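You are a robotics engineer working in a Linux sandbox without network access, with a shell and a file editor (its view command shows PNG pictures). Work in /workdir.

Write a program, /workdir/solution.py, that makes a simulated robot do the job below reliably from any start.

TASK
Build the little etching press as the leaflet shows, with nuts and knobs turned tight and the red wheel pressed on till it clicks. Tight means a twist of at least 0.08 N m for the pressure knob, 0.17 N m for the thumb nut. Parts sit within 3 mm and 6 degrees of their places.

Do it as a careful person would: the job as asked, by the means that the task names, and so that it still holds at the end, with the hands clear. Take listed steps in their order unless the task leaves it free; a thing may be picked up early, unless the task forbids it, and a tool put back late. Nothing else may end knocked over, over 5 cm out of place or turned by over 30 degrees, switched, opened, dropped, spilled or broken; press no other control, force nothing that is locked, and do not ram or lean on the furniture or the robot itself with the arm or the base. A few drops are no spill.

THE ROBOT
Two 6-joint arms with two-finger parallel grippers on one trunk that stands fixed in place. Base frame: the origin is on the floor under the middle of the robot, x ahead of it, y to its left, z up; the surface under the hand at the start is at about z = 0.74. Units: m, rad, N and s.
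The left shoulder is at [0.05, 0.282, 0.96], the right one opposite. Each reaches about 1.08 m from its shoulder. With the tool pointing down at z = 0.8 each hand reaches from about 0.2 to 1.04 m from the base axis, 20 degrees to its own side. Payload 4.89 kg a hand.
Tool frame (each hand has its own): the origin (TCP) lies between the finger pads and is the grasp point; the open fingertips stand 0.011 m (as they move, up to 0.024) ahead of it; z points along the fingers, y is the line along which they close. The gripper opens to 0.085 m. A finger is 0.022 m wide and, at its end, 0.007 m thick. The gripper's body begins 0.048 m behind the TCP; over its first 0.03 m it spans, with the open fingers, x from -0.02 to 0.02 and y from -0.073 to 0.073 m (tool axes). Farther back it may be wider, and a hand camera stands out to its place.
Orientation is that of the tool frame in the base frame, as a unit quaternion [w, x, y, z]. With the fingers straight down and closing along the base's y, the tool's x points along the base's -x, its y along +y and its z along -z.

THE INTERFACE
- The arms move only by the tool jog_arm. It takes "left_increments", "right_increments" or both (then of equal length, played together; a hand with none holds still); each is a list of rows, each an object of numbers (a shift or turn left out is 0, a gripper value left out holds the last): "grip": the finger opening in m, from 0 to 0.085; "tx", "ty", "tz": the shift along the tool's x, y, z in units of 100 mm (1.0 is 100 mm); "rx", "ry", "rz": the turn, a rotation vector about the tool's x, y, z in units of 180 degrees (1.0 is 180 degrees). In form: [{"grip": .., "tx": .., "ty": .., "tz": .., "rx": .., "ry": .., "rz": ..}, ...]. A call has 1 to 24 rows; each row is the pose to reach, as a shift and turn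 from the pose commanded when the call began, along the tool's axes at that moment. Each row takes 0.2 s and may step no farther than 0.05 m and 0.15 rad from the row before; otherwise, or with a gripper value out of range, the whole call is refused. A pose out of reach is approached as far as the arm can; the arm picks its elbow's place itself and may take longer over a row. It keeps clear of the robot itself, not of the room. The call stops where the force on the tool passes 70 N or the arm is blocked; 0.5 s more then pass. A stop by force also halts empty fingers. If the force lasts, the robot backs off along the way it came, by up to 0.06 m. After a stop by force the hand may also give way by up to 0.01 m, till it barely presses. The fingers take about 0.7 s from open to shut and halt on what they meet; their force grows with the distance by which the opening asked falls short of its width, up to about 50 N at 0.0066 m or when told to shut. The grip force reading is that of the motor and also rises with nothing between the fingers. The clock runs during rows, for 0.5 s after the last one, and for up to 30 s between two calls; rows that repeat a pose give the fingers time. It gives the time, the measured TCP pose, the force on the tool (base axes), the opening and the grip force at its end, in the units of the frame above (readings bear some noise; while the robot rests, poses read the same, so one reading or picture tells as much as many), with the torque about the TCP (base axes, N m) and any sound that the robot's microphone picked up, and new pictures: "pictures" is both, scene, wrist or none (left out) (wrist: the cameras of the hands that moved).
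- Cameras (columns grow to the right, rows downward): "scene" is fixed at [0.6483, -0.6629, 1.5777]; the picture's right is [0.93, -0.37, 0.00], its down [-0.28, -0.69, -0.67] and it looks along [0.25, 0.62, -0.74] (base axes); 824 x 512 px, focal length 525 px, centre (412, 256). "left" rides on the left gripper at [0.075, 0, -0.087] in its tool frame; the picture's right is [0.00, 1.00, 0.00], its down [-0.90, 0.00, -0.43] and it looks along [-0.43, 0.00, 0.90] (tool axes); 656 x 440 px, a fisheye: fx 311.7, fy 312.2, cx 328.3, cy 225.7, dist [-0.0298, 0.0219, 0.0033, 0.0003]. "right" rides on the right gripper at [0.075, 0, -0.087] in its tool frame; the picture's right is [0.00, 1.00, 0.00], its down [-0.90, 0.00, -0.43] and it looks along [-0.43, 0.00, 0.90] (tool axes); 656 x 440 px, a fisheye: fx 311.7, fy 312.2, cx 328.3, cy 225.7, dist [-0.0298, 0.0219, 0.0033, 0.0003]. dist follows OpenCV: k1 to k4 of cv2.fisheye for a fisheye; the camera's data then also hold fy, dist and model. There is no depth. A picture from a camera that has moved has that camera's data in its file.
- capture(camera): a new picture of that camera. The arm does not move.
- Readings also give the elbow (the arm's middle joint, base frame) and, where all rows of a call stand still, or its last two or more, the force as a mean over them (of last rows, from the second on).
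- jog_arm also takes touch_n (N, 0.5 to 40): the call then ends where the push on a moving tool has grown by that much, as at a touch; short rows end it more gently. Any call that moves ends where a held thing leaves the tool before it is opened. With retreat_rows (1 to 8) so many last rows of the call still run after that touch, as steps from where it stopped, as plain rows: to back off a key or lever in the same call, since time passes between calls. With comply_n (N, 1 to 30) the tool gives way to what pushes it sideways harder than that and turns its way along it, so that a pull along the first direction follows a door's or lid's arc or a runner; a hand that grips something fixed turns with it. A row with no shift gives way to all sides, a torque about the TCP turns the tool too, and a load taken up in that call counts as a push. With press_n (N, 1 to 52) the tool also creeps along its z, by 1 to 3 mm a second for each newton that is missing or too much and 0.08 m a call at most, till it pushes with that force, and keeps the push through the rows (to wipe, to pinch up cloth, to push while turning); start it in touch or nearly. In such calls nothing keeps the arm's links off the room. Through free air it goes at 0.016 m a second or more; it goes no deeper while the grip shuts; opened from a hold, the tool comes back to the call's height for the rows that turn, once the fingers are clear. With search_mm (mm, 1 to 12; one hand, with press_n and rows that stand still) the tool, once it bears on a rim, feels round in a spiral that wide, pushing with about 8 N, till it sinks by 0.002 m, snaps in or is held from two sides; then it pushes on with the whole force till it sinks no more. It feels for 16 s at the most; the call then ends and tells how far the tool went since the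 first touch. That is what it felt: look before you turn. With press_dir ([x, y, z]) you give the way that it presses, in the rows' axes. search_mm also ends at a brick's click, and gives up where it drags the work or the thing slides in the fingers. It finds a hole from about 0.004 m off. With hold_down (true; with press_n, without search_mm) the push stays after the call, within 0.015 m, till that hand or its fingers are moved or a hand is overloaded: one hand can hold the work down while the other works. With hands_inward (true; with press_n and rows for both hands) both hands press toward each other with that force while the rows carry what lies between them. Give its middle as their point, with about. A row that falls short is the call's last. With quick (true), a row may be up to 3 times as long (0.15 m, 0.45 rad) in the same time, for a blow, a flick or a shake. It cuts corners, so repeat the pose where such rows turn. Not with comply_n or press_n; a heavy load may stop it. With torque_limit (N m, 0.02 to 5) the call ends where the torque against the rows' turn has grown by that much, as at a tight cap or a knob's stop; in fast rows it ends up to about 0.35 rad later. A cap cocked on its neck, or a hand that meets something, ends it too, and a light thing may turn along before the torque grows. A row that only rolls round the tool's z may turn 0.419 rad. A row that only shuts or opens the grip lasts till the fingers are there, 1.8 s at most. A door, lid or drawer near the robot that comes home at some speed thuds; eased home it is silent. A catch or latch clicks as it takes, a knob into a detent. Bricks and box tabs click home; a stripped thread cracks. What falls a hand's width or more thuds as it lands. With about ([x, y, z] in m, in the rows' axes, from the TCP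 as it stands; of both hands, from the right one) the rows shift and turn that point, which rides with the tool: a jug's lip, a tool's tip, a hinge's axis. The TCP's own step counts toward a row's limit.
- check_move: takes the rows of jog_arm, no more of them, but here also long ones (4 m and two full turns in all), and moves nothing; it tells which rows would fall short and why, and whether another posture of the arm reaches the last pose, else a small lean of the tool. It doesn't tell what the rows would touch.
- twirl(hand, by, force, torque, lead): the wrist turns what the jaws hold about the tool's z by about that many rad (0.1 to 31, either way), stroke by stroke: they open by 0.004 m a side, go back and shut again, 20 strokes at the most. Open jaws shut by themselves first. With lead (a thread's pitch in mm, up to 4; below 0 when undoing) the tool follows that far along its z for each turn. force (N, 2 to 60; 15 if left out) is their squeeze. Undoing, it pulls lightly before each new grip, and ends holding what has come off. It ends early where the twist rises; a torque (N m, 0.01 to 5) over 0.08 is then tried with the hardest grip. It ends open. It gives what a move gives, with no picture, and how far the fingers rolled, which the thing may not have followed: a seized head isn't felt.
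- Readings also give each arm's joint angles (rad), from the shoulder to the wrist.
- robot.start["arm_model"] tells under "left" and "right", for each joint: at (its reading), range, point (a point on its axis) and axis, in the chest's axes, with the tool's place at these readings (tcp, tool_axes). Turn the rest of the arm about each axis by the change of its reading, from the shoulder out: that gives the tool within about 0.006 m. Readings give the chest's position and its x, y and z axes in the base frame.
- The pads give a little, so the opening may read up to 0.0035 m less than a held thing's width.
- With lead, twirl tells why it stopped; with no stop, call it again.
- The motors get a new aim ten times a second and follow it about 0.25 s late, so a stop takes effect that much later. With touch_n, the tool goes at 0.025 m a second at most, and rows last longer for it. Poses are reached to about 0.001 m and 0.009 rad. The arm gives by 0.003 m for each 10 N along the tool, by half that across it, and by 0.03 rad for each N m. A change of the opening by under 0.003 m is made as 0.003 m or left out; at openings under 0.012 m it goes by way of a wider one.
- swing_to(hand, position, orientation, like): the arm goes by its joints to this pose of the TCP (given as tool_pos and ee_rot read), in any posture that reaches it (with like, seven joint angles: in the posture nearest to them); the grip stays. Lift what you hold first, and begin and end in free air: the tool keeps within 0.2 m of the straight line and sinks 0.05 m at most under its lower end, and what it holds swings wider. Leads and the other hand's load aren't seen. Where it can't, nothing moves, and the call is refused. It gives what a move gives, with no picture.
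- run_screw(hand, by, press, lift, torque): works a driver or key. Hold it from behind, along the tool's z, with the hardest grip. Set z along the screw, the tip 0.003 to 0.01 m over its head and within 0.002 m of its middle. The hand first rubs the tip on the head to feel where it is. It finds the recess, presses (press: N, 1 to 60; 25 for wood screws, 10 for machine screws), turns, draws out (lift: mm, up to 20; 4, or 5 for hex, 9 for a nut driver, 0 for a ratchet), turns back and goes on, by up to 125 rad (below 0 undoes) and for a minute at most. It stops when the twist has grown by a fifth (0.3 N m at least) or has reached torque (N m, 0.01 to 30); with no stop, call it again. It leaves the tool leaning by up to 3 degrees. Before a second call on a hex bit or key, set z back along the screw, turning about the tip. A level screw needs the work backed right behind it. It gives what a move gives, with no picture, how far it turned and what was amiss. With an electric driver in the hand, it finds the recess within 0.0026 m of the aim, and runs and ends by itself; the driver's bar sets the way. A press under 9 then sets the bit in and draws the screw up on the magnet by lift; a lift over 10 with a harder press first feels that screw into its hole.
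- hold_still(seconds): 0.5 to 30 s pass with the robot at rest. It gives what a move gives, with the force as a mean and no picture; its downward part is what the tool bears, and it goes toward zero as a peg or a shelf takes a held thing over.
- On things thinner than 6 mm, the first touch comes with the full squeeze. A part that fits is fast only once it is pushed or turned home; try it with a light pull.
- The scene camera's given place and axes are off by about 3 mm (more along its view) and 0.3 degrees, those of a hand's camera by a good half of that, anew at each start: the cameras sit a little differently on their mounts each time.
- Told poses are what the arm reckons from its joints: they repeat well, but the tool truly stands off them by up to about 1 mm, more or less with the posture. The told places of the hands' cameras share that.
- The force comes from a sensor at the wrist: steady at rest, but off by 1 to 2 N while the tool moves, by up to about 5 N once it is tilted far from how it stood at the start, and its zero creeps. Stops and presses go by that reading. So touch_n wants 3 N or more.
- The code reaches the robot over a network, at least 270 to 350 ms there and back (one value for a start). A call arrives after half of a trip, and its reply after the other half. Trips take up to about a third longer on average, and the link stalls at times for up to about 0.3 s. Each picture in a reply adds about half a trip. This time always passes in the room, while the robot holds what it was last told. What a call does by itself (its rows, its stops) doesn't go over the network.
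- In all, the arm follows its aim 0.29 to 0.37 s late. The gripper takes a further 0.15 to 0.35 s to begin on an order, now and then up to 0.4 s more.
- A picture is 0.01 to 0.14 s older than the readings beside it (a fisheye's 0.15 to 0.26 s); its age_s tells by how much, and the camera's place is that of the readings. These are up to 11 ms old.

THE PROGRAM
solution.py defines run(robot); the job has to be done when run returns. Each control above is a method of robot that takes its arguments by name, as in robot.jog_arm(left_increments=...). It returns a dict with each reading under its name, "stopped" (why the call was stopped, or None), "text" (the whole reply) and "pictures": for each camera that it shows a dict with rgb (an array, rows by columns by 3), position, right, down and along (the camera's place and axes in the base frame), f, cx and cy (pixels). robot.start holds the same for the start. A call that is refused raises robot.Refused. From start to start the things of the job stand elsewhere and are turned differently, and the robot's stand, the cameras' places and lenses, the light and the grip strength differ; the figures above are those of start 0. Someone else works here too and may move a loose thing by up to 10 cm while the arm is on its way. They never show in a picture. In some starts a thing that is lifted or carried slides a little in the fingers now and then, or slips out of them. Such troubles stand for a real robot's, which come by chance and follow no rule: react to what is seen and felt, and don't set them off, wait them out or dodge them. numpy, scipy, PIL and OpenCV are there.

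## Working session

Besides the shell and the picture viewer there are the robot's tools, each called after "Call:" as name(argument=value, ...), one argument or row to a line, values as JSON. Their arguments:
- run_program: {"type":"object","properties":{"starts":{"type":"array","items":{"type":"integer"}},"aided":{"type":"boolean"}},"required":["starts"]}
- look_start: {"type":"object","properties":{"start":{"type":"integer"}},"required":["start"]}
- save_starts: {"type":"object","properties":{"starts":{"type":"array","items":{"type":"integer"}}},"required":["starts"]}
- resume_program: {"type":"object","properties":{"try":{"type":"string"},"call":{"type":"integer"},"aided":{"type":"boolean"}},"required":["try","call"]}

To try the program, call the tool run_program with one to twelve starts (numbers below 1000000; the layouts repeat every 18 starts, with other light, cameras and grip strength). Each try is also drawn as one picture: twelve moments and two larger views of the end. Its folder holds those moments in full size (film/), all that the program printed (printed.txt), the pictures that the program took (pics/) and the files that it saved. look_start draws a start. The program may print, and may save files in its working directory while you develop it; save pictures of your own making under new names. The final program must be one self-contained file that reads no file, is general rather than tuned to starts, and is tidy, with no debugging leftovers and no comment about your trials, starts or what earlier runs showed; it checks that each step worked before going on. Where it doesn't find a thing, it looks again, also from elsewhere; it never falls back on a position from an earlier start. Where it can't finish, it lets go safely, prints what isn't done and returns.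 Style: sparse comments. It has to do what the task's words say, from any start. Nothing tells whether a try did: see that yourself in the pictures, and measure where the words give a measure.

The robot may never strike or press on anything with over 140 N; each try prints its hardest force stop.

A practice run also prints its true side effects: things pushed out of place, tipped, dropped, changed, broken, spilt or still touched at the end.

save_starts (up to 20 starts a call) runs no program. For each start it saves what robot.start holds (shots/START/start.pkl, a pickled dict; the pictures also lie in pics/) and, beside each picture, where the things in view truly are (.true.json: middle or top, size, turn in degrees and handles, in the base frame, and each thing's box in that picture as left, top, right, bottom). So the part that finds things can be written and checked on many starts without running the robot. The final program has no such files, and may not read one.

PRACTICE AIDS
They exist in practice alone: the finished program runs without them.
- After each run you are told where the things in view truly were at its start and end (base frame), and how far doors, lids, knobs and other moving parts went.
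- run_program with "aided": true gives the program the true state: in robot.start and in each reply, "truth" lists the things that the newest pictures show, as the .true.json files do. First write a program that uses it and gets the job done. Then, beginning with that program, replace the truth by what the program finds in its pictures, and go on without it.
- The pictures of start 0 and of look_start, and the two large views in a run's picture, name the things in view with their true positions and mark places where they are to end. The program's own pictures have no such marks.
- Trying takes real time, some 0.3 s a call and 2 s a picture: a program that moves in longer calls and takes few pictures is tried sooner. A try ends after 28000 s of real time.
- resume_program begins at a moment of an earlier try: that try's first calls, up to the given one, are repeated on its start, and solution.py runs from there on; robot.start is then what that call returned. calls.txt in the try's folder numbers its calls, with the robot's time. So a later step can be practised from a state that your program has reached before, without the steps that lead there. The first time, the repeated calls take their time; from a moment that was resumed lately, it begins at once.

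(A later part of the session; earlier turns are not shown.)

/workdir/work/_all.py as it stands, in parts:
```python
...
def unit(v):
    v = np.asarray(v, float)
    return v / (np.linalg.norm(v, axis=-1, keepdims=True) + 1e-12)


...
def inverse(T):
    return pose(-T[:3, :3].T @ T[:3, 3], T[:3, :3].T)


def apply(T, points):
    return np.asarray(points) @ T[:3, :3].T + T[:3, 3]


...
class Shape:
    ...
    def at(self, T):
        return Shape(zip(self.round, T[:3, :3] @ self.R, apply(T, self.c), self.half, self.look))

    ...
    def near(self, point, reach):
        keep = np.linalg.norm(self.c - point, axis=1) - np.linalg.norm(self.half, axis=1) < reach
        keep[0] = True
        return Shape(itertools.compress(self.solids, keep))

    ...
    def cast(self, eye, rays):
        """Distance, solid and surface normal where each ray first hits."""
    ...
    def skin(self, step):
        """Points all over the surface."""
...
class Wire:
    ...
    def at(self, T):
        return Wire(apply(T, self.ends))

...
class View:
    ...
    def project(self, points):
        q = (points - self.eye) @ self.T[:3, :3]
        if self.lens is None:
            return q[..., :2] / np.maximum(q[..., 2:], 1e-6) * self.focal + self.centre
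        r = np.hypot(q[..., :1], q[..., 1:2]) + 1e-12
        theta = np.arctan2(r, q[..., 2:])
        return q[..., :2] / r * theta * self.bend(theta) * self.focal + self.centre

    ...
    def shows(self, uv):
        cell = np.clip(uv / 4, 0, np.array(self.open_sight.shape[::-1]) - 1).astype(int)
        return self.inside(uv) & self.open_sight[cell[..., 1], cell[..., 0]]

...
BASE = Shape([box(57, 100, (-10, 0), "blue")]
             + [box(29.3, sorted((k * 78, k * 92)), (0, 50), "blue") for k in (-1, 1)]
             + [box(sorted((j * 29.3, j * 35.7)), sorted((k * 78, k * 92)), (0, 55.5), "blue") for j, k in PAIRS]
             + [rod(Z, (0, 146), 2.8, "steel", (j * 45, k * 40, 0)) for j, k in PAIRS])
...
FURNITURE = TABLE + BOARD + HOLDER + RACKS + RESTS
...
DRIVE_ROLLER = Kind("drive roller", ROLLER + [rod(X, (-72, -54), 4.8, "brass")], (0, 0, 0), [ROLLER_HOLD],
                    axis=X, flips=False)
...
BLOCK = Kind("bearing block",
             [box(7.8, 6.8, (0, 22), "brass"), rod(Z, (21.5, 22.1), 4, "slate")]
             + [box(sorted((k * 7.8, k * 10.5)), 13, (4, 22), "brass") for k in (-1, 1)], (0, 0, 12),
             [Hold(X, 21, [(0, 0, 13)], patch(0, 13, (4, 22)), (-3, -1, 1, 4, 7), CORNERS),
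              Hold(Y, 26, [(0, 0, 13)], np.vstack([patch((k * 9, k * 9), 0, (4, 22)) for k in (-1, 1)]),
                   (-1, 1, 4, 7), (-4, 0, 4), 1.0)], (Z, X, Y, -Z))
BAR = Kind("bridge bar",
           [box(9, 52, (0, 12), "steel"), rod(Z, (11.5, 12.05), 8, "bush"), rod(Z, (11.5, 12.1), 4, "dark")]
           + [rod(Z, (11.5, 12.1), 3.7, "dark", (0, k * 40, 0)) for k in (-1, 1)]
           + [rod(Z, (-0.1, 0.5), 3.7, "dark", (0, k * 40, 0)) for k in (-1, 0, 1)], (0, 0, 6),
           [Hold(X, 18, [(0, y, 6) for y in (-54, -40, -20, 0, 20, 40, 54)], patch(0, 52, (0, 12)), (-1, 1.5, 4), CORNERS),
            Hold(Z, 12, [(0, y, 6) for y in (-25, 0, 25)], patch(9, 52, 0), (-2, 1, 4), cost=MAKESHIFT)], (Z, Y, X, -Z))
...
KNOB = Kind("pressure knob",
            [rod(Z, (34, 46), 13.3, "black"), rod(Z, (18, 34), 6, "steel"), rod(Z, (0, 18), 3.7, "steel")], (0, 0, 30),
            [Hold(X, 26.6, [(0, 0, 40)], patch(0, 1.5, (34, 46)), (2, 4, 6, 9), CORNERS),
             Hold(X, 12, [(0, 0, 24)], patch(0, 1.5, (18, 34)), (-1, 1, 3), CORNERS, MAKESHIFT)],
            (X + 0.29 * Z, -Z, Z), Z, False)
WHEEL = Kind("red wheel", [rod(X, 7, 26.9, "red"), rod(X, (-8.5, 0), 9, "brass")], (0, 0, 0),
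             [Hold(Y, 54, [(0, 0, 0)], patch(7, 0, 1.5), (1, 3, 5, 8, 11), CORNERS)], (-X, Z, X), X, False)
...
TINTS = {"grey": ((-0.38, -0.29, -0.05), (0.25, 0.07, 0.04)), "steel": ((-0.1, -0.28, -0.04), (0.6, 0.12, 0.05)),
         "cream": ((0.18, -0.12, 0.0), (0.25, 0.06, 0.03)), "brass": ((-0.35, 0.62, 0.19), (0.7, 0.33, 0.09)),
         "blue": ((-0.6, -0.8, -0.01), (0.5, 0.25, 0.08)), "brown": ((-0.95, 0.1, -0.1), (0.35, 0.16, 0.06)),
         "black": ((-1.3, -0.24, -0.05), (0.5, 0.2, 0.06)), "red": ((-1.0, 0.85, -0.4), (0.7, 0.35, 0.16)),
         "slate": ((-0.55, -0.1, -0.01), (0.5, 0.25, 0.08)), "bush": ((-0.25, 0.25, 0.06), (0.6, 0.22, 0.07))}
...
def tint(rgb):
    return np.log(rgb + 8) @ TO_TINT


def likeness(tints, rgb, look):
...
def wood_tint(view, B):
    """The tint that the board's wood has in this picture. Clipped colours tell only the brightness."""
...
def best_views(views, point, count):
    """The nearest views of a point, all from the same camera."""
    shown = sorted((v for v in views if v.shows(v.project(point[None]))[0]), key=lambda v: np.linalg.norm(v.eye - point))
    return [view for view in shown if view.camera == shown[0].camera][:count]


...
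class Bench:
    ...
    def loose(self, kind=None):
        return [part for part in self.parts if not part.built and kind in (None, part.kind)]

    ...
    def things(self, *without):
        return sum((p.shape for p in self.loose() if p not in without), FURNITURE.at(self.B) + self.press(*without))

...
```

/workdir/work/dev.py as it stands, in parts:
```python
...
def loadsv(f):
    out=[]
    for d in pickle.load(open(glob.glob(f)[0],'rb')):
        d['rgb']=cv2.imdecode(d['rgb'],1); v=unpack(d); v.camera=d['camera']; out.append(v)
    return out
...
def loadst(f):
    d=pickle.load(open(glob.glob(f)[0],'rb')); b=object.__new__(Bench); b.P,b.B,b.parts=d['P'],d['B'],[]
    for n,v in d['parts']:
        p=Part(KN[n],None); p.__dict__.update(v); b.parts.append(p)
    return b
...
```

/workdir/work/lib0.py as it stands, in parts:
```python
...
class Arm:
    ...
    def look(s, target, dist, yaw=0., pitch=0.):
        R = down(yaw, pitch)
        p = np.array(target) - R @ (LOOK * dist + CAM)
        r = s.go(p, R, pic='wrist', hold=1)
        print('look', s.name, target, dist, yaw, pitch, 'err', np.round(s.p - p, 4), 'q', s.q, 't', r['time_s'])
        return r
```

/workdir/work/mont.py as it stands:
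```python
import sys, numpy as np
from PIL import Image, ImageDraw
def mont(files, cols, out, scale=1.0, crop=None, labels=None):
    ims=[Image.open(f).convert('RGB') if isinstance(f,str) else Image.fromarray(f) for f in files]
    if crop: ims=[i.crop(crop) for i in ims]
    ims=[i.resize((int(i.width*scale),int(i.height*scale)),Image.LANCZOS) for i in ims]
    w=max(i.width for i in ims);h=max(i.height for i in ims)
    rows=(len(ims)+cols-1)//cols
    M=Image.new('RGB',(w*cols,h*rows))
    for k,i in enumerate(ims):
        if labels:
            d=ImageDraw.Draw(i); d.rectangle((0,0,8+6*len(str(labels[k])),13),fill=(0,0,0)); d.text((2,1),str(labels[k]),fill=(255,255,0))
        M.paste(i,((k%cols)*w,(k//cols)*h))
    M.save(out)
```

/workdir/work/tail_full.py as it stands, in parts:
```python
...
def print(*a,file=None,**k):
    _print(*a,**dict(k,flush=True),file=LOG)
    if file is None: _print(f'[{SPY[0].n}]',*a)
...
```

```bash
cd /workdir; cat src/j_build.py; cat work/devtools.py work/tail_full.py work/build.py
```

```text
# ---------------------------------------------------------------- building

class Step:
    """A part's place in the press and the straight way to it, in mm.

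    A nut or knob comes to rest short of its place; it has a pitch, and a torque to reach."""

    def __init__(self, kind, place, way, short=0.0, pitch=0.0, torque=0.0):
        self.kind, self.home, self.way = kind, pose(np.array(place) * MM), way * MM
        self.seat, self.pitch, self.torque = shifted(self.home, unit(way) * short * MM), pitch * MM, torque
        self.play = twist((X, Y), (Z,), 2, 1.5) if kind.racked else twist((unit(way),), (), 2)

    def stop(self, P):
        spare = (0.014, 0.007, 0.004) if self.kind.racked else (0.007, 0.004)
        return Stop(P @ self.seat @ self.kind.alike, P[:3, :3] @ self.way, spare)


STEPS = ([Step(FRAME, (x, 0, 0), Z * 153) for x in (45, -45)]
         + [Step(DRIVE_ROLLER, (0, 0, 34), Z * 99), Step(BED, (0, 0, 50), Z * 75),
            Step(GREY_FELT, (0, 0, 58), Z * 67), Step(CREAM_FELT, (0, 0, 63), Z * 62),
            Step(TOP_ROLLER, (0, 0, 84), Z * 49)]
         + [Step(BLOCK, (x, 0, 90.3), Z * 35) for x in (45, -45)]
         + [Step(BAR, (x, 0, 119), Z * 33) for x in (45, -45)]
         + [Step(NUT, (j * 45, k * 40, 131), Z * 16, 5.8, 1.0, 0.27) for j, k in PAIRS[::-1]]
         + [Step(KNOB, (x, 0, 114), Z * 17, 7.2, 1.25, 0.19) for x in (45, -45)]
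         + [Step(WHEEL, (-65, 0, 34), -X * 23)])


def pickup(part):
    return Stop(part.T @ part.kind.alike, part.way, (0.016, 0.008, 0.004))


def perched(view, T):
    """Whether the ends of the bed slant as they do when it lies on top of a guide."""
    ends = Wire(np.array([[(-26, y, 8), (26, y, 8)] for y in (-105, 105)]) * MM)
    flat, *rolled = (fit([view], ends, T @ pose(Z * abs(roll) / 2 * MM, turn(Y, roll)), twist((Y, Z), (), 2),
                         reaches=(5, 3), step=MM)[1] for roll in (0, 5.6, -5.6))
    note("perched", flat, *rolled)
    return max(rolled) > flat + 0.05


def locate(views, kind, seat, play, others):
    """Fits a part near its seat. A felt's edges are easily taken for those beneath, so its fits begin all around."""
    if kind not in (GREY_FELT, CREAM_FELT):
        return refit(views, kind, seat, play, others, (6, 4, 3))
    starts = [np.array(k) * (2.5, 2.5, 1.6) for k in itertools.product((-1, 0, 1), repeat=3) if sum(k) % 2 or not any(k)]
    fits = [refit(views, kind, nudge(seat, start @ play), play, others, (6, 4, 3))[0] for start in starts]
    marks = [(edges.mean() + weakest) / 2 for edges, weakest in (backing(views, Part(kind, T), others) for T in fits)]
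    return fits[np.argmax(marks)], max(marks)


class Builder:
    def __init__(self, bench):
        self.bench, self.todo, self.failures, self.in_doubt = bench, list(STEPS), 0, True

    def take_stock(self):
        bench = self.bench
        bench.take_stock([s.kind for s in STEPS[len(bench.parts) - len(bench.loose()):]], self.todo[0])
        if bench.B is None:
            raise Trouble("the base is not to be seen")

    def room_at(self, step, part):
        """The room as it will be when a step is due."""
        earlier = (s.kind.shape.at(self.bench.P @ s.home) for s in self.todo[:self.todo.index(step)])
        return Room(sum(earlier, self.bench.things(part) + KEEP_OUT.at(self.bench.B)))

    def plan(self, room, part, *stops, makeshift=False):
        """A plan to take a part to these stops. After a failure the order of the grips is shaken up."""
        grips, widths, costs = grips_of(part.kind)
        keep = (costs < MAKESHIFT) | makeshift
        costs = costs + np.random.default_rng(self.failures).random(len(costs)) * self.failures
        return plan_grip(self.bench.arms, room, part.kind, (grips[keep], widths[keep], costs[keep]), [pickup(part), *stops])

    def plan_home(self, room, part, step):
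        return self.plan(room, part, step.stop(self.bench.P)) if part.ready else None

    def plan_aside(self, part):
        """A move to a free spot from where the part can go to its seat, or else be turned to a handier side."""
        bench, kind = self.bench, part.kind
        step = next(step for step in self.todo if step.kind is kind)
        room, later = bench.room(part), self.room_at(step, part)
        places = [list(bench.free_places(part, rest[0])) for rest in rests_of(kind)[:part.side_up + 1]]

        def moves(start, sides):
            for poses in itertools.chain(*places[:sides]):
                for _ in itertools.takewhile(lambda _: poses, range(3)):
                    way = Z * max(HOVER, 0.65 * np.ptp(kind.skin @ poses[0][2, :3]))
                    plan = self.plan(room, start, Stop(poses, way, (0.012, 0.007)), makeshift=True)
                    if not plan:
                        break
                    yield plan, Part(kind, plan.visits[1].T, way)
                    taken = (plan.visits[1].T @ kind.alike)[:, :3, :3]
                    poses = [T for T in poses if np.abs(taken - T[:3, :3]).max((1, 2)).min() > 0.55]

        options = []
        for plan, there in moves(part, len(places)):
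            if self.plan_home(later, there, step):
                return plan
            options.append((plan, there))
        return next((plan for plan, there in options if any(moves(there, there.side_up))), None)

    def move_aside(self, part):
        plan = self.plan_aside(part)
        if plan:
            note("aside", part.kind.name, plan.cost, plan.arm.name, [angle((v.T @ plan.grip)[:3, 2], -Z) for v in plan.visits], apply(inverse(self.bench.B), plan.visits[1].T[:3, 3]) / MM, angle(plan.visits[1].T[:3, 2], Z))
            was_ready = part.ready
            pick(self.bench, part, plan)
            set_down(self.bench, plan.arm, plan.visits[1])
            if part.ready and not was_ready:
                self.take_stock()
        return plan is not None

    def make_room(self):
        """Moves away the parts that the growing press would hem in."""
        for step in {step.kind: step for step in self.todo[2:]}.values():
            for part in self.bench.loose(step.kind):
                if part in self.bench.parts and BASE.at(self.bench.P).distance(part.middle[None])[0] < 0.06 and not part.kind.racked:
                    if not self.plan(self.room_at(step, part), part):
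                        self.move_aside(part)

    def choose(self, step):
        """The handiest part for a step and the plan for it. Rearranges the parts where there is none."""
        bench, moved = self.bench, []
        for _ in range(5):
            parts = bench.loose(step.kind)
            if not parts:
                raise Trouble("it is not to be seen")
            options = [(part, self.plan_home(bench.room(part), part, step)) for part in parts]
            part, plan = min(options, key=lambda option: option[1].cost if option[1] else np.inf)
            if plan:
                note("plan", part.kind.name, plan.cost, plan.arm.name, [round(angle((v.T @ plan.grip)[:3, 2], -Z)) for v in plan.visits], plan.grip[:3, 3] / MM, [round(v.opening / MM) for v in plan.visits])
                return part, plan
            neighbours = [p for p in bench.loose() if p not in parts + moved and p.kind.size < 0.11
                          and p.shape.distance(apply(part.T, part.kind.skin)).min() < 0.05]
            moved.append(next((p for p in parts + neighbours if self.move_aside(p)), None))
            if moved[-1] is None:
                break
        raise Trouble("no hand can get at it")

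    def inspect(self, arm, part, place):
        """The part's pose and that of its place as the hand's camera sees both; None if the part isn't there."""
        bench, views = self.bench, [arm.view()]
        for side in (1, -1, 0):
            part.T = bench.P @ place
            seat = bench.sight(views, part) @ place
            T, support = locate(views, part.kind, seat, self.todo[0].play, bench.things(part))
            note("inspect", support, (T[:3, 3] - seat[:3, 3]) / MM, np.degrees(gap(T, seat)[1]), view=views[-1], shapes=[part.kind.shape.at(T)], others=bench.things(part))
            if support > 0.24:
                return T, seat
            if side:
                above = pose(seat[:3, 3] * [1, 1, 0] + [-0.03, side * 0.04, 0.97], DOWN)
                views = views[side > 0:] + [bench.go(arm, arm.drawn_in(above), WIDE_OPEN, True)]
        return None

    def insert(self, part, step, plan):
        """Puts the held part in its seat, and moves it again where it is seen to sit off."""
        bench, arm, visit = self.bench, plan.arm, plan.visits[1]
        place = inverse(bench.P) @ visit.T
        arm.clicked = bench.other(arm).clicked = False
        for attempt in range(4):
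            visit = visit._replace(T=bench.P @ place)
            view = bring(bench, arm, visit)
            if not still_suits(bench, arm, visit):
                raise Trouble("it has slid too far in the fingers")
            pushes = 1 if step.kind is TOP_ROLLER and attempt < 2 else 9  # tilted by a knock, it would drag the felts
            if lower(arm, bench.sight([view], part) @ place, visit.way, pushes=pushes):
                break
        else:
            raise Trouble("it does not go in")
        for again, limit in enumerate((2.0, 2.2, 2.4, 2.6) if part.kind.racked else (2.8, 2.8)):
            if step.kind is BED:
                wag(arm)
            release(arm, visit, square=step.kind is CREAM_FELT and again + attempt + self.failures > 0)
            seen = self.inspect(arm, part, place)
            if seen is None:
                raise Trouble("it is not to be seen in its seat")
            far, wide = gap(*seen)
            level = step.kind is not BED or not perched(arm.view(), seen[0])
            if far < limit * MM and wide < 0.045 and level or step.kind is WHEEL:
                part.T = bench.P @ place
                part.built = True
                return
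            part.T, seat = (shifted(T, Z * (visit.T - seen[1])[2, 3]) for T in seen)
            bench.go(arm, shifted(part.T @ plan.grip, visit.way), visit.opening)
            close_on(arm, part, plan.grip, plan.width)
            lift(arm, unit(visit.way) * 0.008)
            if not lower(arm, seat, unit(visit.way) * 0.008):
                break
        raise Trouble("it does not sit right")

    def fingertips_at(self, arm, spot, leans, way):
        """Brings the shut fingers, in the first lean that suits, along a way till their leading edge touches a spot."""
        spot, way = apply(self.bench.P, np.array(spot) * MM), self.bench.P[:3, :3] @ way
        for lean in leans:
            R = self.bench.P[:3, :3] @ lean @ DOWN
            edge = R @ [-11 * MM * np.sign(R[:, 0] @ way), 0, tip_of(0)]
            hand = pose(spot - edge, R)
            if arm.reaches(hand) and arm.reaches(shifted(hand, way)):
                self.bench.travel(arm, shifted(hand, way), 0.0)
                arm.move(shifted(hand, -unit(way) * 0.004), 0.015, touch_n=6)
                note("touched", (arm.T - hand)[:3, 3] / MM, arm.force, arm.reply.get("heard"))
                return
        raise Trouble("a place is out of reach")

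    def press_on(self, part, step):
        """Pushes the wheel by its cap, harder and harder, till it clicks. The other hand keeps the press from sliding."""
        bench = self.bench
        (helper, arm), out = bench.arms, bench.P[:3, :3] @ unit(step.way)
        bench.park(helper)
        self.fingertips_at(arm, (-73.5, 0, 34), [turn(Y, -lean) for lean in (45, 38, 30)], -X * 0.025)
        start, helping = arm.T[:3, 3], False
        for force in (16, 22, 28, 34, 40, 46, 52):
            if arm.clicked or (start - arm.T[:3, 3]) @ out > 0.012:
                break
            if force > 35 and not helping:
                leans = [turn(Y, -lean) @ turn(X, 8 * helper.side) for lean in (0, 8, 15, 22)]
                self.fingertips_at(helper, (0, -91 * helper.side, 58), leans, Z * 0.06)
                helper.press(-Z, 30, 6, hold_down=True)
                helping = True
            arm.press(-out, force, 4)
            note("pushed", force, (arm.T[:3, 3] - start) / MM, arm.force, arm.reply.get("heard"))
        lift(arm, out * 0.03)
        if helping:
            lift(helper, Z * 0.06)
        if not (arm.clicked or helper.clicked):
            bench.park(helper)
            arm.grip(WIDE_OPEN, look=True)
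            if self.inspect(arm, part, step.seat) is None:
                bench.parts.remove(part)
            raise Trouble("it does not click")

    def install(self, step):
        bench = self.bench
        part = next((p for p in bench.parts if p.built and p.kind is step.kind
                     and gap(p.T, bench.P @ step.seat)[0] < 0.02), None)
        if part is None:
            part, plan = self.choose(step)
            pick(bench, part, plan)
            self.insert(part, step, plan)
        if step.kind is WHEEL and not any(arm.clicked for arm in bench.arms):
            self.press_on(part, step)
        if step.pitch:
            arm, tight = screw_down(bench, part, step)
            seen = self.inspect(arm, part, step.home)
            if seen is None:
                bench.parts.remove(part)
                raise Trouble("it is not to be seen on its thread")
            if not tight or gap(*seen)[0] > 3 * MM:
                part.T = bench.P @ step.home @ inverse(seen[1]) @ seen[0]
                raise Trouble("it is not screwed down tight")

    def free_hands(self):
        """Puts back what a hand still holds, and takes the hands out of the way."""
        bench = self.bench
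        for arm in bench.arms:
            if holds(arm):
                set_down(bench, arm, arm.part.origin)
            elif arm.part:
                bench.parts.remove(arm.part)
                arm.part = None
            elif arm.opening < arm.width - 0.002:
                arm.grip(arm.width + 0.008)
        for arm in bench.arms if bench.surveys else ():
            try:
                bench.park(arm)
            except Trouble:
                arm.move(shifted(arm.aim, Z * 0.08), 0.02, touch_n=15)
                bench.park(arm)

    def build(self):
        bench = self.bench
        while self.todo and self.failures < 8:
            step = self.todo[0]
            try:
                if self.in_doubt:
                    self.free_hands()
                    self.take_stock()
                    self.in_doubt = False
                    self.make_room()
                note("step", len(STEPS) - len(self.todo), builder=self)
                self.install(step)
                self.todo, self.failures = self.todo[1:], 0
            except Trouble as trouble:
                print(f"{step.kind.name}: {trouble}")
                note("trouble", builder=self)
                self.in_doubt = not isinstance(trouble, Mistaken)
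                self.failures += 1

    def finish(self):
        """Leaves both hands empty and clear."""
        try:
            self.free_hands()
        except Trouble as trouble:
            print(f"Clearing the hands: {trouble}")
            for arm in filter(holds, self.bench.arms):
                arm.move(shifted(arm.aim, -Z * (arm.aim[2, 3] - self.bench.B[2, 3] - TABLE_TOP)), touch_n=6)
                release(arm, Visit(None, Z * 0.08, arm.width + 0.008))


def run(robot):
    builder = Builder(Bench(robot))
    builder.build()
    builder.finish()
    print("Not done: " + ", ".join(step.kind.name for step in builder.todo) if builder.todo else "The press is built.")
import pickle, base64, zlib, time
np.set_printoptions(precision=2,suppress=True,linewidth=170)
class Spy:
    def __init__(s,robot): s.robot=robot; s.start=robot.start; s.Refused=robot.Refused; s.n=0; s.loud=False; s.t=robot.start['time_s']
    def __getattr__(s,name):
        f=getattr(s.robot,name)
        def call(**kw):
            r=f(**kw); s.n+=1; s.t=r.get('time_s',s.t)
            if s.loud: print('   #',s.n,name,{k:(len(v) if isinstance(v,list) and 'incr' in k else v) for k,v in kw.items()},'\n     ',' | '.join(l for l in r['text'].splitlines() if not l.startswith(('chest','left_joint','right_joint','left_elbow','right_elbow','left joints','right joints','left_ee','right_ee','time_s')) and not l.startswith('left_' if 'right_increments' in kw or kw.get('hand')=='right' else 'right_')))
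            return r
        return call
def pack_view(v): return dict(camera=getattr(v,'camera',None),T=v.T,tool=getattr(v,'tool',None),focal=v.focal,centre=v.centre,lens=v.lens,rgb=v.rgb.astype(np.uint8))
def overlay(view, shapes, zoom=3, pad=14, others=None, gamma=0.8, step=1.5e-3, size=(640,480)):
    pts=[view.project(s.outline(view,sum(shapes[:k]+shapes[k+1:],others) if others else (sum((shapes[:k]+shapes[k+1:])[1:],(shapes[:k]+shapes[k+1:])[0]) if len(shapes)>1 else None),step)[0]) for k,s in enumerate(shapes)]
    allp=np.vstack(pts)
    if not len(allp): allp=np.array([[0,0],[655,439.]])
    lo=np.maximum(allp.min(0)-pad,0).astype(int); hi=np.minimum(allp.max(0)+pad,view.rgb.shape[1::-1]).astype(int)
    zoom=min(size[0]/(hi-lo)[0],size[1]/(hi-lo)[1],6)
    im=(255*(view.rgb[lo[1]:hi[1],lo[0]:hi[0]]/255)**gamma).astype(np.uint8)
    im=cv2.resize(im,None,fx=zoom,fy=zoom,interpolation=cv2.INTER_CUBIC)
    for k,p in enumerate(pts):
        for u in (p-lo+0.5)*zoom-0.5: cv2.circle(im,(int(u[0]*16),int(u[1]*16)),10,[(0,255,0),(255,0,255),(0,255,255),(255,0,0)][k%4],-1,cv2.LINE_AA,4)
    return im
SPY=[None]; COUNT=[0]; LOG=open('log.txt','w')
def note(*words,view=None,shapes=None,others=None,builder=None,survey=None):
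    n=SPY[0].n if SPY[0] else 0
    t0=time.process_time()
    print(f'[{n} {SPY[0].t if SPY[0] else 0:.0f}s]',*[f'{w:.2f}' if isinstance(w,(float,np.floating)) else w for w in words],flush=True,file=LOG)
    if view is not None:
        COUNT[0]+=1
        cv2.imwrite(f'o_{n:03d}_{COUNT[0]:03d}_{words[0]}.jpg',overlay(view,shapes,others=others)[...,::-1],[1,92])
        pickle.dump(dict(pack_view(view),rgb=cv2.imencode('.jpg',view.rgb.astype(np.uint8),[1,97])[1],hand=view.hand.solids,shapes=[s.solids for s in shapes],others=others and others.solids),open(f'v_{n:03d}_{COUNT[0]:03d}_{words[0]}.pkl','wb'))
    if builder is not None: dump(builder,'_'.join(map(str,words)))
    if survey is not None: pickle.dump([dict(pack_view(v),rgb=cv2.imencode('.jpg',v.rgb.astype(np.uint8),[1,97])[1]) for v in survey],open(f'survey_{n:03d}.pkl','wb'))
KINDS={k.name:k for k in (FRAME,DRIVE_ROLLER,TOP_ROLLER,BED,GREY_FELT,CREAM_FELT,BLOCK,BAR,NUT,KNOB,WHEEL)}
def dump(B,name):
    b=B.bench
    d=dict(P=b.P,B=b.B,surveys=b.surveys,todo=len(B.todo),failures=B.failures,in_doubt=B.in_doubt or name=='trouble',
           parts=[(p.kind.name,{k:(tuple(v) if k=='origin' and v else v) for k,v in p.__dict__.items() if k!='kind'}) for p in b.parts],
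           arms=[dict(aim=a.aim,mount=a.mount,root=a.root,limits=a.limits,opening=a.opening,clicked=a.clicked,part=None if a.part is None else b.parts.index(a.part)) for a in b.arms],n=SPY[0].n)
    pickle.dump(d,open(f'st_{SPY[0].n:03d}_{name}.pkl','wb'))
def restore(robot,d=None):
    d=d or pickle.loads(zlib.decompress(base64.b64decode(STATE[min(STATE,key=lambda t:abs(t-robot.start['time_s']))])))
    spy=SPY[0]=Spy(robot); spy.n=d['n']
    b=object.__new__(Bench); b.P,b.B,b.surveys=d['P'],d['B'],d['surveys']; b.parts=[]; b.arms=[]
    for name,v in d['parts']:
        p=Part(KINDS[name],None); p.__dict__.update(v); b.parts.append(p)
        if p.origin: p.origin=Visit(*p.origin)
    for name,v in zip(('left','right'),d['arms']):
        a=object.__new__(Arm); a.robot,a.name,a.side=spy,name,1 if name=='right' else -1
        a.clicked=False; a.__dict__.update(v); a.part=None if v['part'] is None else b.parts[v['part']]; a.read(robot.start); b.arms.append(a)
    B=Builder(b); B.todo=STEPS[len(STEPS)-d['todo']:]; B.failures,B.in_doubt=d['failures'],d['in_doubt']
    return B
_run=run
_print=print
def print(*a,file=None,**k):
    _print(*a,**dict(k,flush=True),file=LOG)
    if file is None: _print(f'[{SPY[0].n}]',*a)
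def run(robot):
    import traceback
    SPY[0]=Spy(robot)
    if STATE and robot.start['time_s']>1:
        B=restore(robot); globals()['Builder']=lambda bench: B; globals()['Bench']=lambda robot: None
    try: _run(SPY[0])
    except Exception: print('CRASH',traceback.format_exc()[-900:])
    print('cpu',round(time.process_time()),'time',SPY[0].t)
"""python3 build.py [tail.py [state.pkl]] -> solution.py"""
import sys, glob, base64, zlib
src=''.join(open(f).read() for f in sorted(glob.glob('/workdir/src/[a-y]_*.py')))
if len(sys.argv)>1:
    import re,os
    def when(f):
        n=int(re.search(r'st_(\d+)_',f).group(1)); return float(re.search(r'\[%d (\d+)s\]'%n,open(os.path.dirname(f)+'/log.txt').read()).group(1))
    blob={when(f):base64.b64encode(zlib.compress(open(f,'rb').read())).decode() for f in sys.argv[2:]}; print(list(blob))
    src+='\n\nSTATE=%r\n'%blob+open('/workdir/work/devtools.py').read()+'\n'+open(sys.argv[1]).read()
compile(src,'solution.py','exec')
open('/workdir/solution.py','w').write(src)
print(len(src.splitlines()),'lines')
```

```bash
cd /workdir/work; cat ed.py t_kn.py; cat dev.py | head -70; ls ../runs/036_start106 | grep -v '^o_\|^v_' | head -80; ls ../runs/036_start108 | grep -v '^o_\|^v_' | head -80
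```

```text
def sub(f,a,b,n=1):
    f='/workdir/'+f; s=open(f).read(); assert s.count(a)>=1,(f,a); open(f,'w').write(s.replace(a,b) if n==0 else s.replace(a,b,n))
def cut(f,a,b,new):
    f='/workdir/'+f; s=open(f).read(); i=s.index(a); j=s.index(b,i) if b else len(s); open(f,'w').write(s[:i]+new+s[j:])
from dev import *
import _all
run=sys.argv[1]; b=loadst(f'/workdir/runs/{run}/{sys.argv[2]}')
p=min(b.loose(KNOB),key=lambda q:np.linalg.norm(apply(inverse(b.B),q.middle)*1e3-[-154,-290,18])); T0=p.T; ims=[]
for f in sorted(glob.glob(f'/workdir/runs/{run}/survey_*')):
    views=best_views(loadsv(f),p.middle,6); others=(FURNITURE.at(b.B)+BASE.at(b.B)).near(p.middle,0.2)
    p.T=T0; a=judge(views,p,others,b.B); settle(views,p,others); print(f[-8:],np.round(a,2),np.round(judge(views,p,others,b.B),2),(p.T-T0)[:3,3]*1e3,angle(p.T[:3,2],Z).round(1))
    ims.append(overlay(views[0],[p.shape],pad=25,size=(200,200),others=others))
W=np.zeros((200,200*len(ims),3),np.uint8)
for k,im in enumerate(ims): W[:im.shape[0],k*200:k*200+im.shape[1]]=im[:200,:200]
Image.fromarray(W).save('/tmp/m.png')
import sys, json, glob, os, pickle, time
sys.path.insert(0,'/workdir/work')
from PIL import Image
from mont import mont
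def _src(skip=()):
    return ''.join(open(f).read() for f in sorted(glob.glob('/workdir/src/[a-y]_*.py')))
open('/workdir/work/_all.py','w').write(_src())
from _all import *
import _all
np.set_printoptions(precision=2,suppress=True,linewidth=170)
def pic(p):
    p=p.replace('.png','')
    d=json.load(open(p+'.json')); d['rgb']=np.array(Image.open(p+'.png').convert('RGB')); return d
def lv(p): return View(pic(p))
def qpose(p,q): return pose(p,Rotation.from_quat(np.roll(q,-1)).as_matrix())
def overlay(view, shapes, zoom=3, pad=12, others=None, gamma=0.8, step=1.5e-3, size=None, centre=None):
    pts=[view.project(s.outline(view,others,step)[0]) for s in shapes]
    allp=np.vstack(pts)
    if not len(allp): allp=np.array([[0,0],[655,439.]])
    lo=np.maximum(allp.min(0)-pad,0).astype(int); hi=np.minimum(allp.max(0)+pad,view.rgb.shape[1::-1]).astype(int)
    if size: zoom=min(size[0]/(hi-lo)[0],size[1]/(hi-lo)[1])
    im=(255*(view.rgb[lo[1]:hi[1],lo[0]:hi[0]]/255)**gamma).astype(np.uint8)
    im=cv2.resize(im,None,fx=zoom,fy=zoom,interpolation=cv2.INTER_CUBIC)
    for k,p in enumerate(pts):
        for u in (p-lo+0.5)*zoom-0.5: cv2.circle(im,(int(u[0]*16),int(u[1]*16)),14,[(0,255,0),(255,0,255),(0,255,255),(255,0,0)][k%4],-1,cv2.LINE_AA,4)
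    return im

def ray(v,uv):
    uv=np.asarray(uv,float); q=(uv-v.centre)/v.focal
    r=np.linalg.norm(q,axis=-1,keepdims=True)+1e-12; t=r.copy()
    if v.lens is None: t=np.arctan(r)
    else:
        for _ in range(8): t=r/v.bend(t)
    return np.concatenate([q/r*np.sin(t),np.cos(t)],-1)@v.T[:3,:3].T
def on_plane(v,uv,k,val):
    d=ray(v,uv); return v.eye+d*((val-v.eye[k])/d[...,k])[...,None]
_K={}
def cal(run,hand,start):
    key=(run,hand)
    if key not in _K:
        s=pickle.load(open(f'/workdir/shots/{start}/start.pkl','rb'))
        H=qpose(s[hand+'_tool_pos'],s[hand+'_ee_rot'])
        v=View(s['pictures'][hand]).moved(inverse(H))
        C,sup=mount_error([v])
        _K[key]=(v.T,inverse(C)@v.T)
        print('cal',hand,C[:3,3]*1000,sup)
    return _K[key]
def cv(run,n,hand,start=0):
    told,true=cal(run,hand,start)
    v=lv(f'/workdir/runs/{run}/pics/{n:03d}_{hand}')
    H=v.T@inverse(told); v.T=H@true; v.H=H
    return v
def grid(v,o,ex,ey,x0,x1,y0,y1,res,step=5,gain=1.3):
    o=np.asarray(o,float)*MM
    a,b=np.meshgrid(np.arange(x0,x1,res),np.arange(y1,y0,-res))
    m=v.project(o+(a[...,None]*np.asarray(ex)+b[...,None]*np.asarray(ey))*MM).astype(np.float32)
    im=np.clip(cv2.remap(v.rgb,m[...,0],m[...,1],cv2.INTER_CUBIC),0,255)
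    im=(255*(im/255.)**(1/gain)).astype(np.uint8); ov=im.copy()
    for x in np.arange(np.ceil(x0/step)*step,x1,step):
        u=int(round((x-x0)/res)); cv2.line(ov,(u,0),(u,im.shape[0]),(0,255,255),1)
        if round(x/step)%2==0: cv2.putText(im,'%d'%round(x),(u+1,im.shape[0]-3),0,0.35,(255,0,0),1)
    for y in np.arange(np.ceil(y0/step)*step,y1,step):
        u=int(round((y1-y)/res)); cv2.line(ov,(0,u),(im.shape[1],u),(0,255,255),1)
        if round(y/step)%2==0: cv2.putText(im,'%d'%round(y),(1,u-1),0,0.35,(255,0,0),1)
    return cv2.addWeighted(im,0.75,ov,0.25,0)
def unpack(d):
    v=object.__new__(View); v.T,v.tool,v.focal,v.centre,v.lens=d['T'],d['tool'],d['focal'],d['centre'],d['lens']
    v.rgb=d['rgb']; v.soft=cv2.GaussianBlur(v.rgb.astype(np.uint16)*256,(0,0),0.7); v.hand=hand_at(d.get('width',0.085))[0].at(v.tool); return v
def survey(run): return [unpack(d) for d in pickle.load(open(glob.glob(f'/workdir/runs/{run:03d}_*/survey.pkl')[0],'rb'))]
def loadv(f):
calls.txt
film
film.png
log.txt
pics
printed.txt
solution.py
st_060_step_0.pkl
st_073_step_1.pkl
st_088_step_2.pkl
st_100_step_3.pkl
st_114_step_4.pkl
st_125_step_5.pkl
st_138_step_6.pkl
st_149_step_7.pkl
st_160_step_8.pkl
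st_172_step_9.pkl
st_184_step_10.pkl
st_198_step_11.pkl
st_270_step_12.pkl
st_335_step_13.pkl
st_377_step_14.pkl
st_422_step_15.pkl
st_530_step_16.pkl
st_530_trouble.pkl
st_590_step_16.pkl
st_590_trouble.pkl
st_610_step_16.pkl
st_651_step_17.pkl
survey_020.pkl
survey_040.pkl
survey_060.pkl
survey_550.pkl
survey_570.pkl
survey_590.pkl
survey_610.pkl
calls.txt
film
film.png
log.txt
pics
printed.txt
solution.py
st_060_step_0.pkl
st_072_step_1.pkl
st_084_step_2.pkl
st_097_step_3.pkl
st_112_step_4.pkl
st_124_step_5.pkl
st_136_step_6.pkl
st_148_step_7.pkl
st_162_step_8.pkl
st_173_step_9.pkl
st_185_step_10.pkl
st_198_step_11.pkl
st_256_step_12.pkl
st_261_trouble.pkl
st_282_step_12.pkl
st_341_step_13.pkl
st_390_step_14.pkl
st_429_step_15.pkl
st_502_step_16.pkl
st_543_step_17.pkl
survey_020.pkl
survey_040.pkl
survey_060.pkl
survey_282.pkl
```

```bash
cd /workdir/work; export OMP_NUM_THREADS=1 OPENBLAS_NUM_THREADS=1; sed -n 70,120p dev.py; cat > t_kn2.py <<'E'
from dev import *
import _all
def colours(views,part,others,B):
    shape, samples = part.shape, []
    points = apply(part.T, part.kind.skin[::len(part.kind.skin) // 500 + 1]) * 0.85 + part.middle * 0.15
    for view in views:
        rays, uv = unit(points - view.eye), view.project(points)
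        depth, solid, _ = shape.cast(view.eye, rays)
        seen = (depth < others.cast(view.eye, rays)[0]) & (depth < 8) & view.shows(uv)
        rgb = view.colours(uv)[seen]
        samples.append((shape.look[solid[seen]], rgb, tint(rgb) - wood_tint(view, B)))
    looks, rgb, tints = (np.concatenate(a) for a in zip(*samples))
    return [(look,int((looks==look).sum()),round(float(likeness(tints,rgb,look)[looks==look].mean()),2),np.median(tints[looks==look],0)) for look in TINTS if (looks==look).sum()>5]
if __name__=='__main__':
  for run,st in (('036_start106','st_610*'),('036_start108','st_502*')):
    b=loadst(f'/workdir/runs/{run}/{st}')
    p=min(b.loose(KNOB),key=lambda q:np.linalg.norm(apply(inverse(b.B),q.middle)*1e3-[-154,-290,18])); T0=p.T; ims=[]
    for f in sorted(glob.glob(f'/workdir/runs/{run}/survey_*')):
        views=best_views(loadsv(f),p.middle,6); others=(FURNITURE.at(b.B)+BASE.at(b.B)).near(p.middle,0.2)
        p.T=T0; print(run,f[-8:],colours(views,p,others,b.B))
E
python3 t_kn2.py; python3 t_kn.py 036_start106 'st_610*'
```

```text
def loadv(f):
    f=glob.glob(f)[0]; d=pickle.load(open(f,'rb')); d['rgb']=cv2.imdecode(d['rgb'],1)
    v=unpack(d); v.hand=Shape(d['hand']); v.camera=d['camera']; v.shapes=[Shape(s) for s in d['shapes']]; v.others=d['others'] and Shape(d['others']); return v
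def loadsv(f):
    out=[]
    for d in pickle.load(open(glob.glob(f)[0],'rb')):
        d['rgb']=cv2.imdecode(d['rgb'],1); v=unpack(d); v.camera=d['camera']; out.append(v)
    return out
KN={k.name:k for k in (FRAME,DRIVE_ROLLER,TOP_ROLLER,BED,GREY_FELT,CREAM_FELT,BLOCK,BAR,NUT,KNOB,WHEEL)}
def loadst(f):
    d=pickle.load(open(glob.glob(f)[0],'rb')); b=object.__new__(Bench); b.P,b.B,b.parts=d['P'],d['B'],[]
    for n,v in d['parts']:
        p=Part(KN[n],None); p.__dict__.update(v); b.parts.append(p)
    return b
_all.note=lambda *w,**k: print(*[f'{x:.2f}' if isinstance(x,(float,np.floating)) else x for x in w])
036_start106 _020.pkl [('black', 1769, 0.72, array([-0.95, -0.25, -0.04], dtype=float32))]
036_start106 _040.pkl [('steel', 13, 0.0, array([-1.09,  0.32,  0.  ], dtype=float32)), ('black', 1714, 0.66, array([-0.92, -0.27, -0.05], dtype=float32))]
036_start106 _060.pkl [('steel', 36, 0.01, array([-0.93,  0.31,  0.  ], dtype=float32)), ('black', 1687, 0.76, array([-1.05, -0.2 , -0.04], dtype=float32))]
036_start106 _550.pkl [('steel', 11, 0.0, array([-1.08,  0.39,  0.02], dtype=float32)), ('black', 1760, 0.67, array([-0.87, -0.27, -0.05], dtype=float32))]
036_start106 _570.pkl [('steel', 29, 0.0, array([-1.09,  0.35,  0.01], dtype=float32)), ('black', 1722, 0.78, array([-1.05, -0.24, -0.04], dtype=float32))]
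036_start106 _590.pkl [('steel', 30, 0.01, array([-1.01,  0.38,  0.  ], dtype=float32)), ('black', 1719, 0.69, array([-0.92, -0.25, -0.05], dtype=float32))]
036_start106 _610.pkl [('black', 1769, 0.76, array([-1.  , -0.24, -0.05], dtype=float32))]
036_start108 _020.pkl [('steel', 822, 0.73, array([-0.39, -0.23, -0.04], dtype=float32)), ('black', 866, 0.87, array([-1.02, -0.22, -0.05], dtype=float32))]
036_start108 _040.pkl [('steel', 842, 0.72, array([-0.45, -0.22, -0.04], dtype=float32)), ('black', 938, 0.88, array([-1.12, -0.22, -0.04], dtype=float32))]
036_start108 _060.pkl [('steel', 809, 0.76, array([-0.35, -0.23, -0.04], dtype=float32)), ('black', 944, 0.83, array([-0.94, -0.23, -0.05], dtype=float32))]
036_start108 _282.pkl [('steel', 766, 0.71, array([-0.44, -0.21, -0.04], dtype=float32)), ('black', 811, 0.88, array([-1.07, -0.22, -0.04], dtype=float32))]
_020.pkl [ 0.6   1.   55.27] [ 0.61  1.   57.24] [0.16 0.07 0.24] 0.0
_040.pkl [ 0.62  0.   39.66] [ 0.64  0.   40.97] [-0.15  0.04  0.21] 0.0
_060.pkl [ 0.62  0.   45.87] [ 0.66  0.   50.61] [ 0.05 -0.46  0.15] 0.0
_550.pkl [ 0.65  0.   45.01] [ 0.66  0.   46.51] [-0.16  0.15  0.22] 0.0
_570.pkl [ 0.61  0.   46.81] [ 0.62  0.   47.96] [0.12 0.05 0.17] 0.0
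_590.pkl [ 0.64  0.   44.27] [ 0.64  0.   44.67] [ 0.01 -0.03  0.12] 0.0
_610.pkl [ 0.61  1.   58.64] [ 0.62  1.   60.6 ] [-0.02  0.02  0.29] 0.0
```

```bash
cd /workdir/work; export OMP_NUM_THREADS=1 OPENBLAS_NUM_THREADS=1; head -40 ../runs/036_start106/log.txt | cut -c1-150; cat t_re.py; cat t_all.py
```

```text
[20 54s] found cream felt 0.45 0.72 [-150.93  269.28   -2.21] 0.00
[20 54s] found side frame 0.45 0.63 [106.09 334.35  44.83] 0.00
[20 54s] found bridge bar 0.45 0.60 [ -21.79 -316.71   -6.09] 0.00
[20 54s] found side frame 0.45 0.53 [106.42 199.21  44.71] 0.00
[20 54s] found bridge bar 0.45 0.55 [-141.03   89.19   -6.4 ] 0.00
[20 54s] found pressure knob 0.45 0.51 [-209.5  -255.07   -3.1 ] 60.81
[20 54s] found red wheel 0.45 0.58 [  81.48 -330.49   14.64] 0.00
[20 54s] found thumb nut 0.45 0.65 [-109.75  -41.9    -3.79] 0.00
[20 54s] found thumb nut 0.45 0.61 [-101.4  -273.75   -4.02] 0.00
[20 54s] found thumb nut 0.45 0.60 [-150.55 -113.     -3.89] 0.00
[20 54s] found thumb nut 0.45 0.57 [-186.28 -349.94   -4.09] 0.00
[20 54s] found pressure knob 0.45 0.60 [-154.08 -289.76   18.31] 0.00
[20 54s] found drive roller 0.35 0.36 [  70.22 -171.57    3.92] 0.00
[20 54s] found bearing block 0.35 0.43 [ -48.42 -200.74   -0.28] 0.00
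[20 54s] found bearing block 0.35 0.43 [  34.3  -348.79   -0.29] 0.00
[20 54s] found top roller 0.30 0.32 [  69.8  -241.5     3.95] 0.00
[20 54s] found grey felt 0.27 0.30 [-65.93 320.38  -1.97] 0.00
[20 54s] stock 17 18 
[40 141s] found press bed 0.45 0.60 [ 23.71 269.35  -1.4 ] 0.00
[40 141s] found grey felt 0.35 0.45 [-65.23 269.02  -3.4 ] 0.87
[40 141s] stock 17 18 ['press bed', 'grey felt', 'pressure knob']
[60 228s] stock 17 18 ['pressure knob']
[60 228s] step 0
[60 228s] plan side frame 5.05 left [45, 45] [  0.   18.1 115.1] [30, 21]
[62 269s] hover side frame 0.64 [0.23 0.32 0.  ] 0.17
[65 275s] closed 14.00 14.00 [ 0.02 -0.04  0.32] [-1.7 -1.6  0.8]
[67 281s] held 0.54 0.54 [-0.34  0.03  0.51] [-0.05  0.86 -0.  ]
[67 281s] press 0.62 [ 0.47 -0.91 -0.07] [-0.04 -0.01  0.11] [0. 0. 0.]
[69 285s] lowered the force on the tool changed by as much [  0.81   0.21 128.54] [-1.6 -2.2 -1.7] [ 0.13 -0.22  0.2 ]
[70 292s] lowered None [ 0.01  1.11 -0.86] [-4.1 -3.3  4.9] [ 0.34 -0.05  0.2 ]
[73 297s] press 0.55 [ 1.01 -0.33  0.07] [-0.   -0.01 -0.02] [ 0.2  -0.46  0.  ]
[73 297s] inspect 0.33 [ 0.    0.   -0.28] 0.00
[73 297s] step 1
[73 297s] plan side frame 2.96 left [15, 15] [  0.    20.57 113.67] [30, 21]
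[75 306s] hover side frame 0.65 [ 0.27 -0.77  0.  ] 0.10
[78 311s] closed 14.00 14.00 [-0.34  0.07  0.13] [ 0.  -0.7  0.3]
[80 318s] held 0.63 0.63 [-0.23 -0.11  0.46] [-0.27  0.01  0.08]
[80 318s] press 0.51 [ 0.11  0.39 -0.9 ] [0.02 0.07 0.07] [ 0.61 -0.59  0.  ]
[82 322s] lowered the force on the tool changed by as much [  0.47  -0.34 129.79] [-0.5 -1.4 -2.2] [ 0.12 -0.09  0.02]
[83 324s] lowered the force on the tool changed by as much [  0.37  -0.34 129.79] [-0.8 -0.7 -2. ] [ 0.12 -0.11  0.03]
"""t_re.py RUN survey_call state_glob kind... : re-find kinds in a saved survey, other parts known from a state"""
from dev import *
run,n=sys.argv[1],int(sys.argv[2]); b=loadst(f'/workdir/runs/{run}/{sys.argv[3]}'); views=loadsv(f'/workdir/runs/{run}/survey_{n:03d}*')
kinds=[next(k for k in KN.values() if a in k.name) for a in sys.argv[4:]]
b.parts=[p for p in b.parts if p.built or p.kind not in kinds]
t=time.time(); F=find_parts(views,b.B,kinds,sum((p.shape for p in b.loose()),b.press())); print(f'{time.time()-t:.0f}s',[(p.middle*1e3,p.side_up,round(angle(p.T[:3,:3]@p.kind.ups[p.side_up],Z),1)) for p in F])
ims=[]
for p in F:
    for v in best_views(views,p.middle,3)[::2]: ims.append(overlay(v,[p.shape],pad=25,size=(390,390),others=b.things(p)))
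W=np.zeros((390,390*max(1,len(ims)),3),np.uint8)
for k,im in enumerate(ims): W[:im.shape[0],k*390:k*390+im.shape[1]]=im[:390,:390]
Image.fromarray(W).save(os.environ.get('OUT','/tmp/m.png'))
"""t_all.py run... : full detection on a run's first survey, compared with what that run found"""
from dev import *
import _all
LOG=[]; _all.note=lambda *w,**k: LOG.append(w)
for run in sys.argv[1:]:
    d='/workdir/runs/'+run; views=loadsv(sorted(glob.glob(d+'/survey_*'))[0]); b=loadst(sorted(glob.glob(d+'/st_*'))[0]); LOG.clear(); t=time.time()
    F=find_parts(views,b.B,[s.kind for s in STEPS],BASE.at(b.B)); out=[]
    for p,w in zip(F,LOG):
        q=min(b.loose(p.kind) or [p],key=lambda q:np.linalg.norm(q.middle-p.middle)); dd=np.linalg.norm(q.middle-p.middle)*1e3; a=np.degrees(min(gap(p.T@A,q.T)[1] for A in p.kind.alike))
        if dd>1.5 or a>9 or w[3]<0.3 or q is p: out.append(f'{p.kind.name[-6:]} e{w[3]:.2f} d{dd:.0f} a{a:.0f} s{q.side_up}>{p.side_up}'+(f' at{np.round(w[4])}' if dd>1.5 or a>9 else ''))
    print(run,len(F),f'{time.time()-t:.0f}s','; '.join(out),flush=True)
```

```bash
cd /workdir/work; export OMP_NUM_THREADS=1 OPENBLAS_NUM_THREADS=1; cat > t_sh.py <<'E'
from t_kn2 import *
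for run in ('036_start100','036_start101','036_start105','036_start109','036_start107'):
    b=loadst(f'/workdir/runs/{run}/st_*_step_0.pkl'); sv=loadsv(f'/workdir/runs/{run}/survey_020.pkl')
    for p in b.loose():
        if p.kind in (BAR,BLOCK,KNOB,WHEEL,DRIVE_ROLLER):
            views=best_views(sv,p.middle,6); c=colours(views,p,b.things(p).near(p.middle,0.2),b.B); n=sum(k[1] for k in c)
            print(run[-3:],p.kind.name,p.side_up,[(k[0],round(k[1]/n,3),k[2]) for k in c])
E
python3 t_sh.py
```

```text
100 bridge bar 0 [('steel', 0.852, 0.83), ('bush', 0.148, 0.76)]
100 bridge bar 0 [('steel', 0.844, 0.86), ('bush', 0.156, 0.74)]
100 red wheel 1 [('brass', 0.267, 0.35), ('red', 0.733, 0.81)]
100 pressure knob 0 [('steel', 0.224, 0.76), ('black', 0.776, 0.81)]
100 bearing block 0 [('brass', 0.885, 0.83), ('slate', 0.115, 0.35)]
100 pressure knob 0 [('steel', 0.321, 0.71), ('black', 0.679, 0.82)]
100 bearing block 0 [('brass', 0.905, 0.76), ('slate', 0.095, 0.36)]
100 drive roller 0 [('steel', 0.963, 0.76), ('brass', 0.037, 0.89)]
101 bridge bar 0 [('steel', 0.851, 0.86), ('bush', 0.149, 0.8)]
101 bridge bar 0 [('steel', 0.851, 0.76), ('bush', 0.149, 0.72)]
101 red wheel 1 [('brass', 0.276, 0.34), ('red', 0.724, 0.8)]
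101 pressure knob 0 [('steel', 0.334, 0.75), ('black', 0.666, 0.81)]
101 bearing block 1 [('brass', 0.97, 0.72), ('slate', 0.03, 0.28)]
101 pressure knob 0 [('steel', 0.457, 0.66), ('black', 0.543, 0.84)]
101 drive roller 0 [('steel', 0.959, 0.82), ('brass', 0.041, 0.81)]
101 bearing block 0 [('brass', 0.884, 0.79), ('slate', 0.116, 0.43)]
105 bridge bar 0 [('steel', 0.848, 0.85), ('bush', 0.152, 0.77)]
105 bridge bar 0 [('steel', 0.856, 0.82), ('bush', 0.144, 0.75)]
105 red wheel 1 [('brass', 0.273, 0.35), ('red', 0.727, 0.79)]
105 pressure knob 0 [('steel', 0.312, 0.81), ('black', 0.688, 0.75)]
105 pressure knob 0 [('steel', 0.491, 0.9), ('black', 0.509, 0.83)]
105 bearing block 0 [('brass', 0.888, 0.8), ('slate', 0.112, 0.42)]
105 bearing block 0 [('brass', 0.899, 0.72), ('slate', 0.101, 0.49)]
105 drive roller 0 [('steel', 0.964, 0.79), ('brass', 0.036, 0.85)]
109 bridge bar 0 [('steel', 0.853, 0.87), ('bush', 0.147, 0.76)]
109 bridge bar 0 [('steel', 0.85, 0.85), ('bush', 0.15, 0.76)]
109 red wheel 1 [('brass', 0.263, 0.37), ('red', 0.737, 0.77)]
109 bearing block 0 [('brass', 0.896, 0.82), ('slate', 0.104, 0.45)]
109 bearing block 0 [('brass', 0.887, 0.75), ('slate', 0.113, 0.47)]
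109 pressure knob 0 [('steel', 0.36, 0.69), ('black', 0.64, 0.75)]
109 pressure knob 0 [('steel', 0.343, 0.82), ('black', 0.657, 0.79)]
109 drive roller 0 [('steel', 0.962, 0.8), ('brass', 0.038, 0.84)]
107 bridge bar 0 [('steel', 0.853, 0.83), ('bush', 0.147, 0.8)]
107 bridge bar 0 [('steel', 0.853, 0.83), ('bush', 0.147, 0.82)]
107 red wheel 1 [('brass', 0.28, 0.36), ('red', 0.72, 0.8)]
107 pressure knob 0 [('steel', 0.396, 0.86), ('black', 0.604, 0.86)]
107 bearing block 0 [('brass', 0.89, 0.81), ('slate', 0.11, 0.43)]
107 pressure knob 0 [('steel', 0.418, 0.71), ('black', 0.582, 0.74)]
107 bearing block 0 [('brass', 0.888, 0.74), ('slate', 0.112, 0.42)]
107 drive roller 0 [('steel', 0.964, 0.8), ('brass', 0.036, 0.9)]
```

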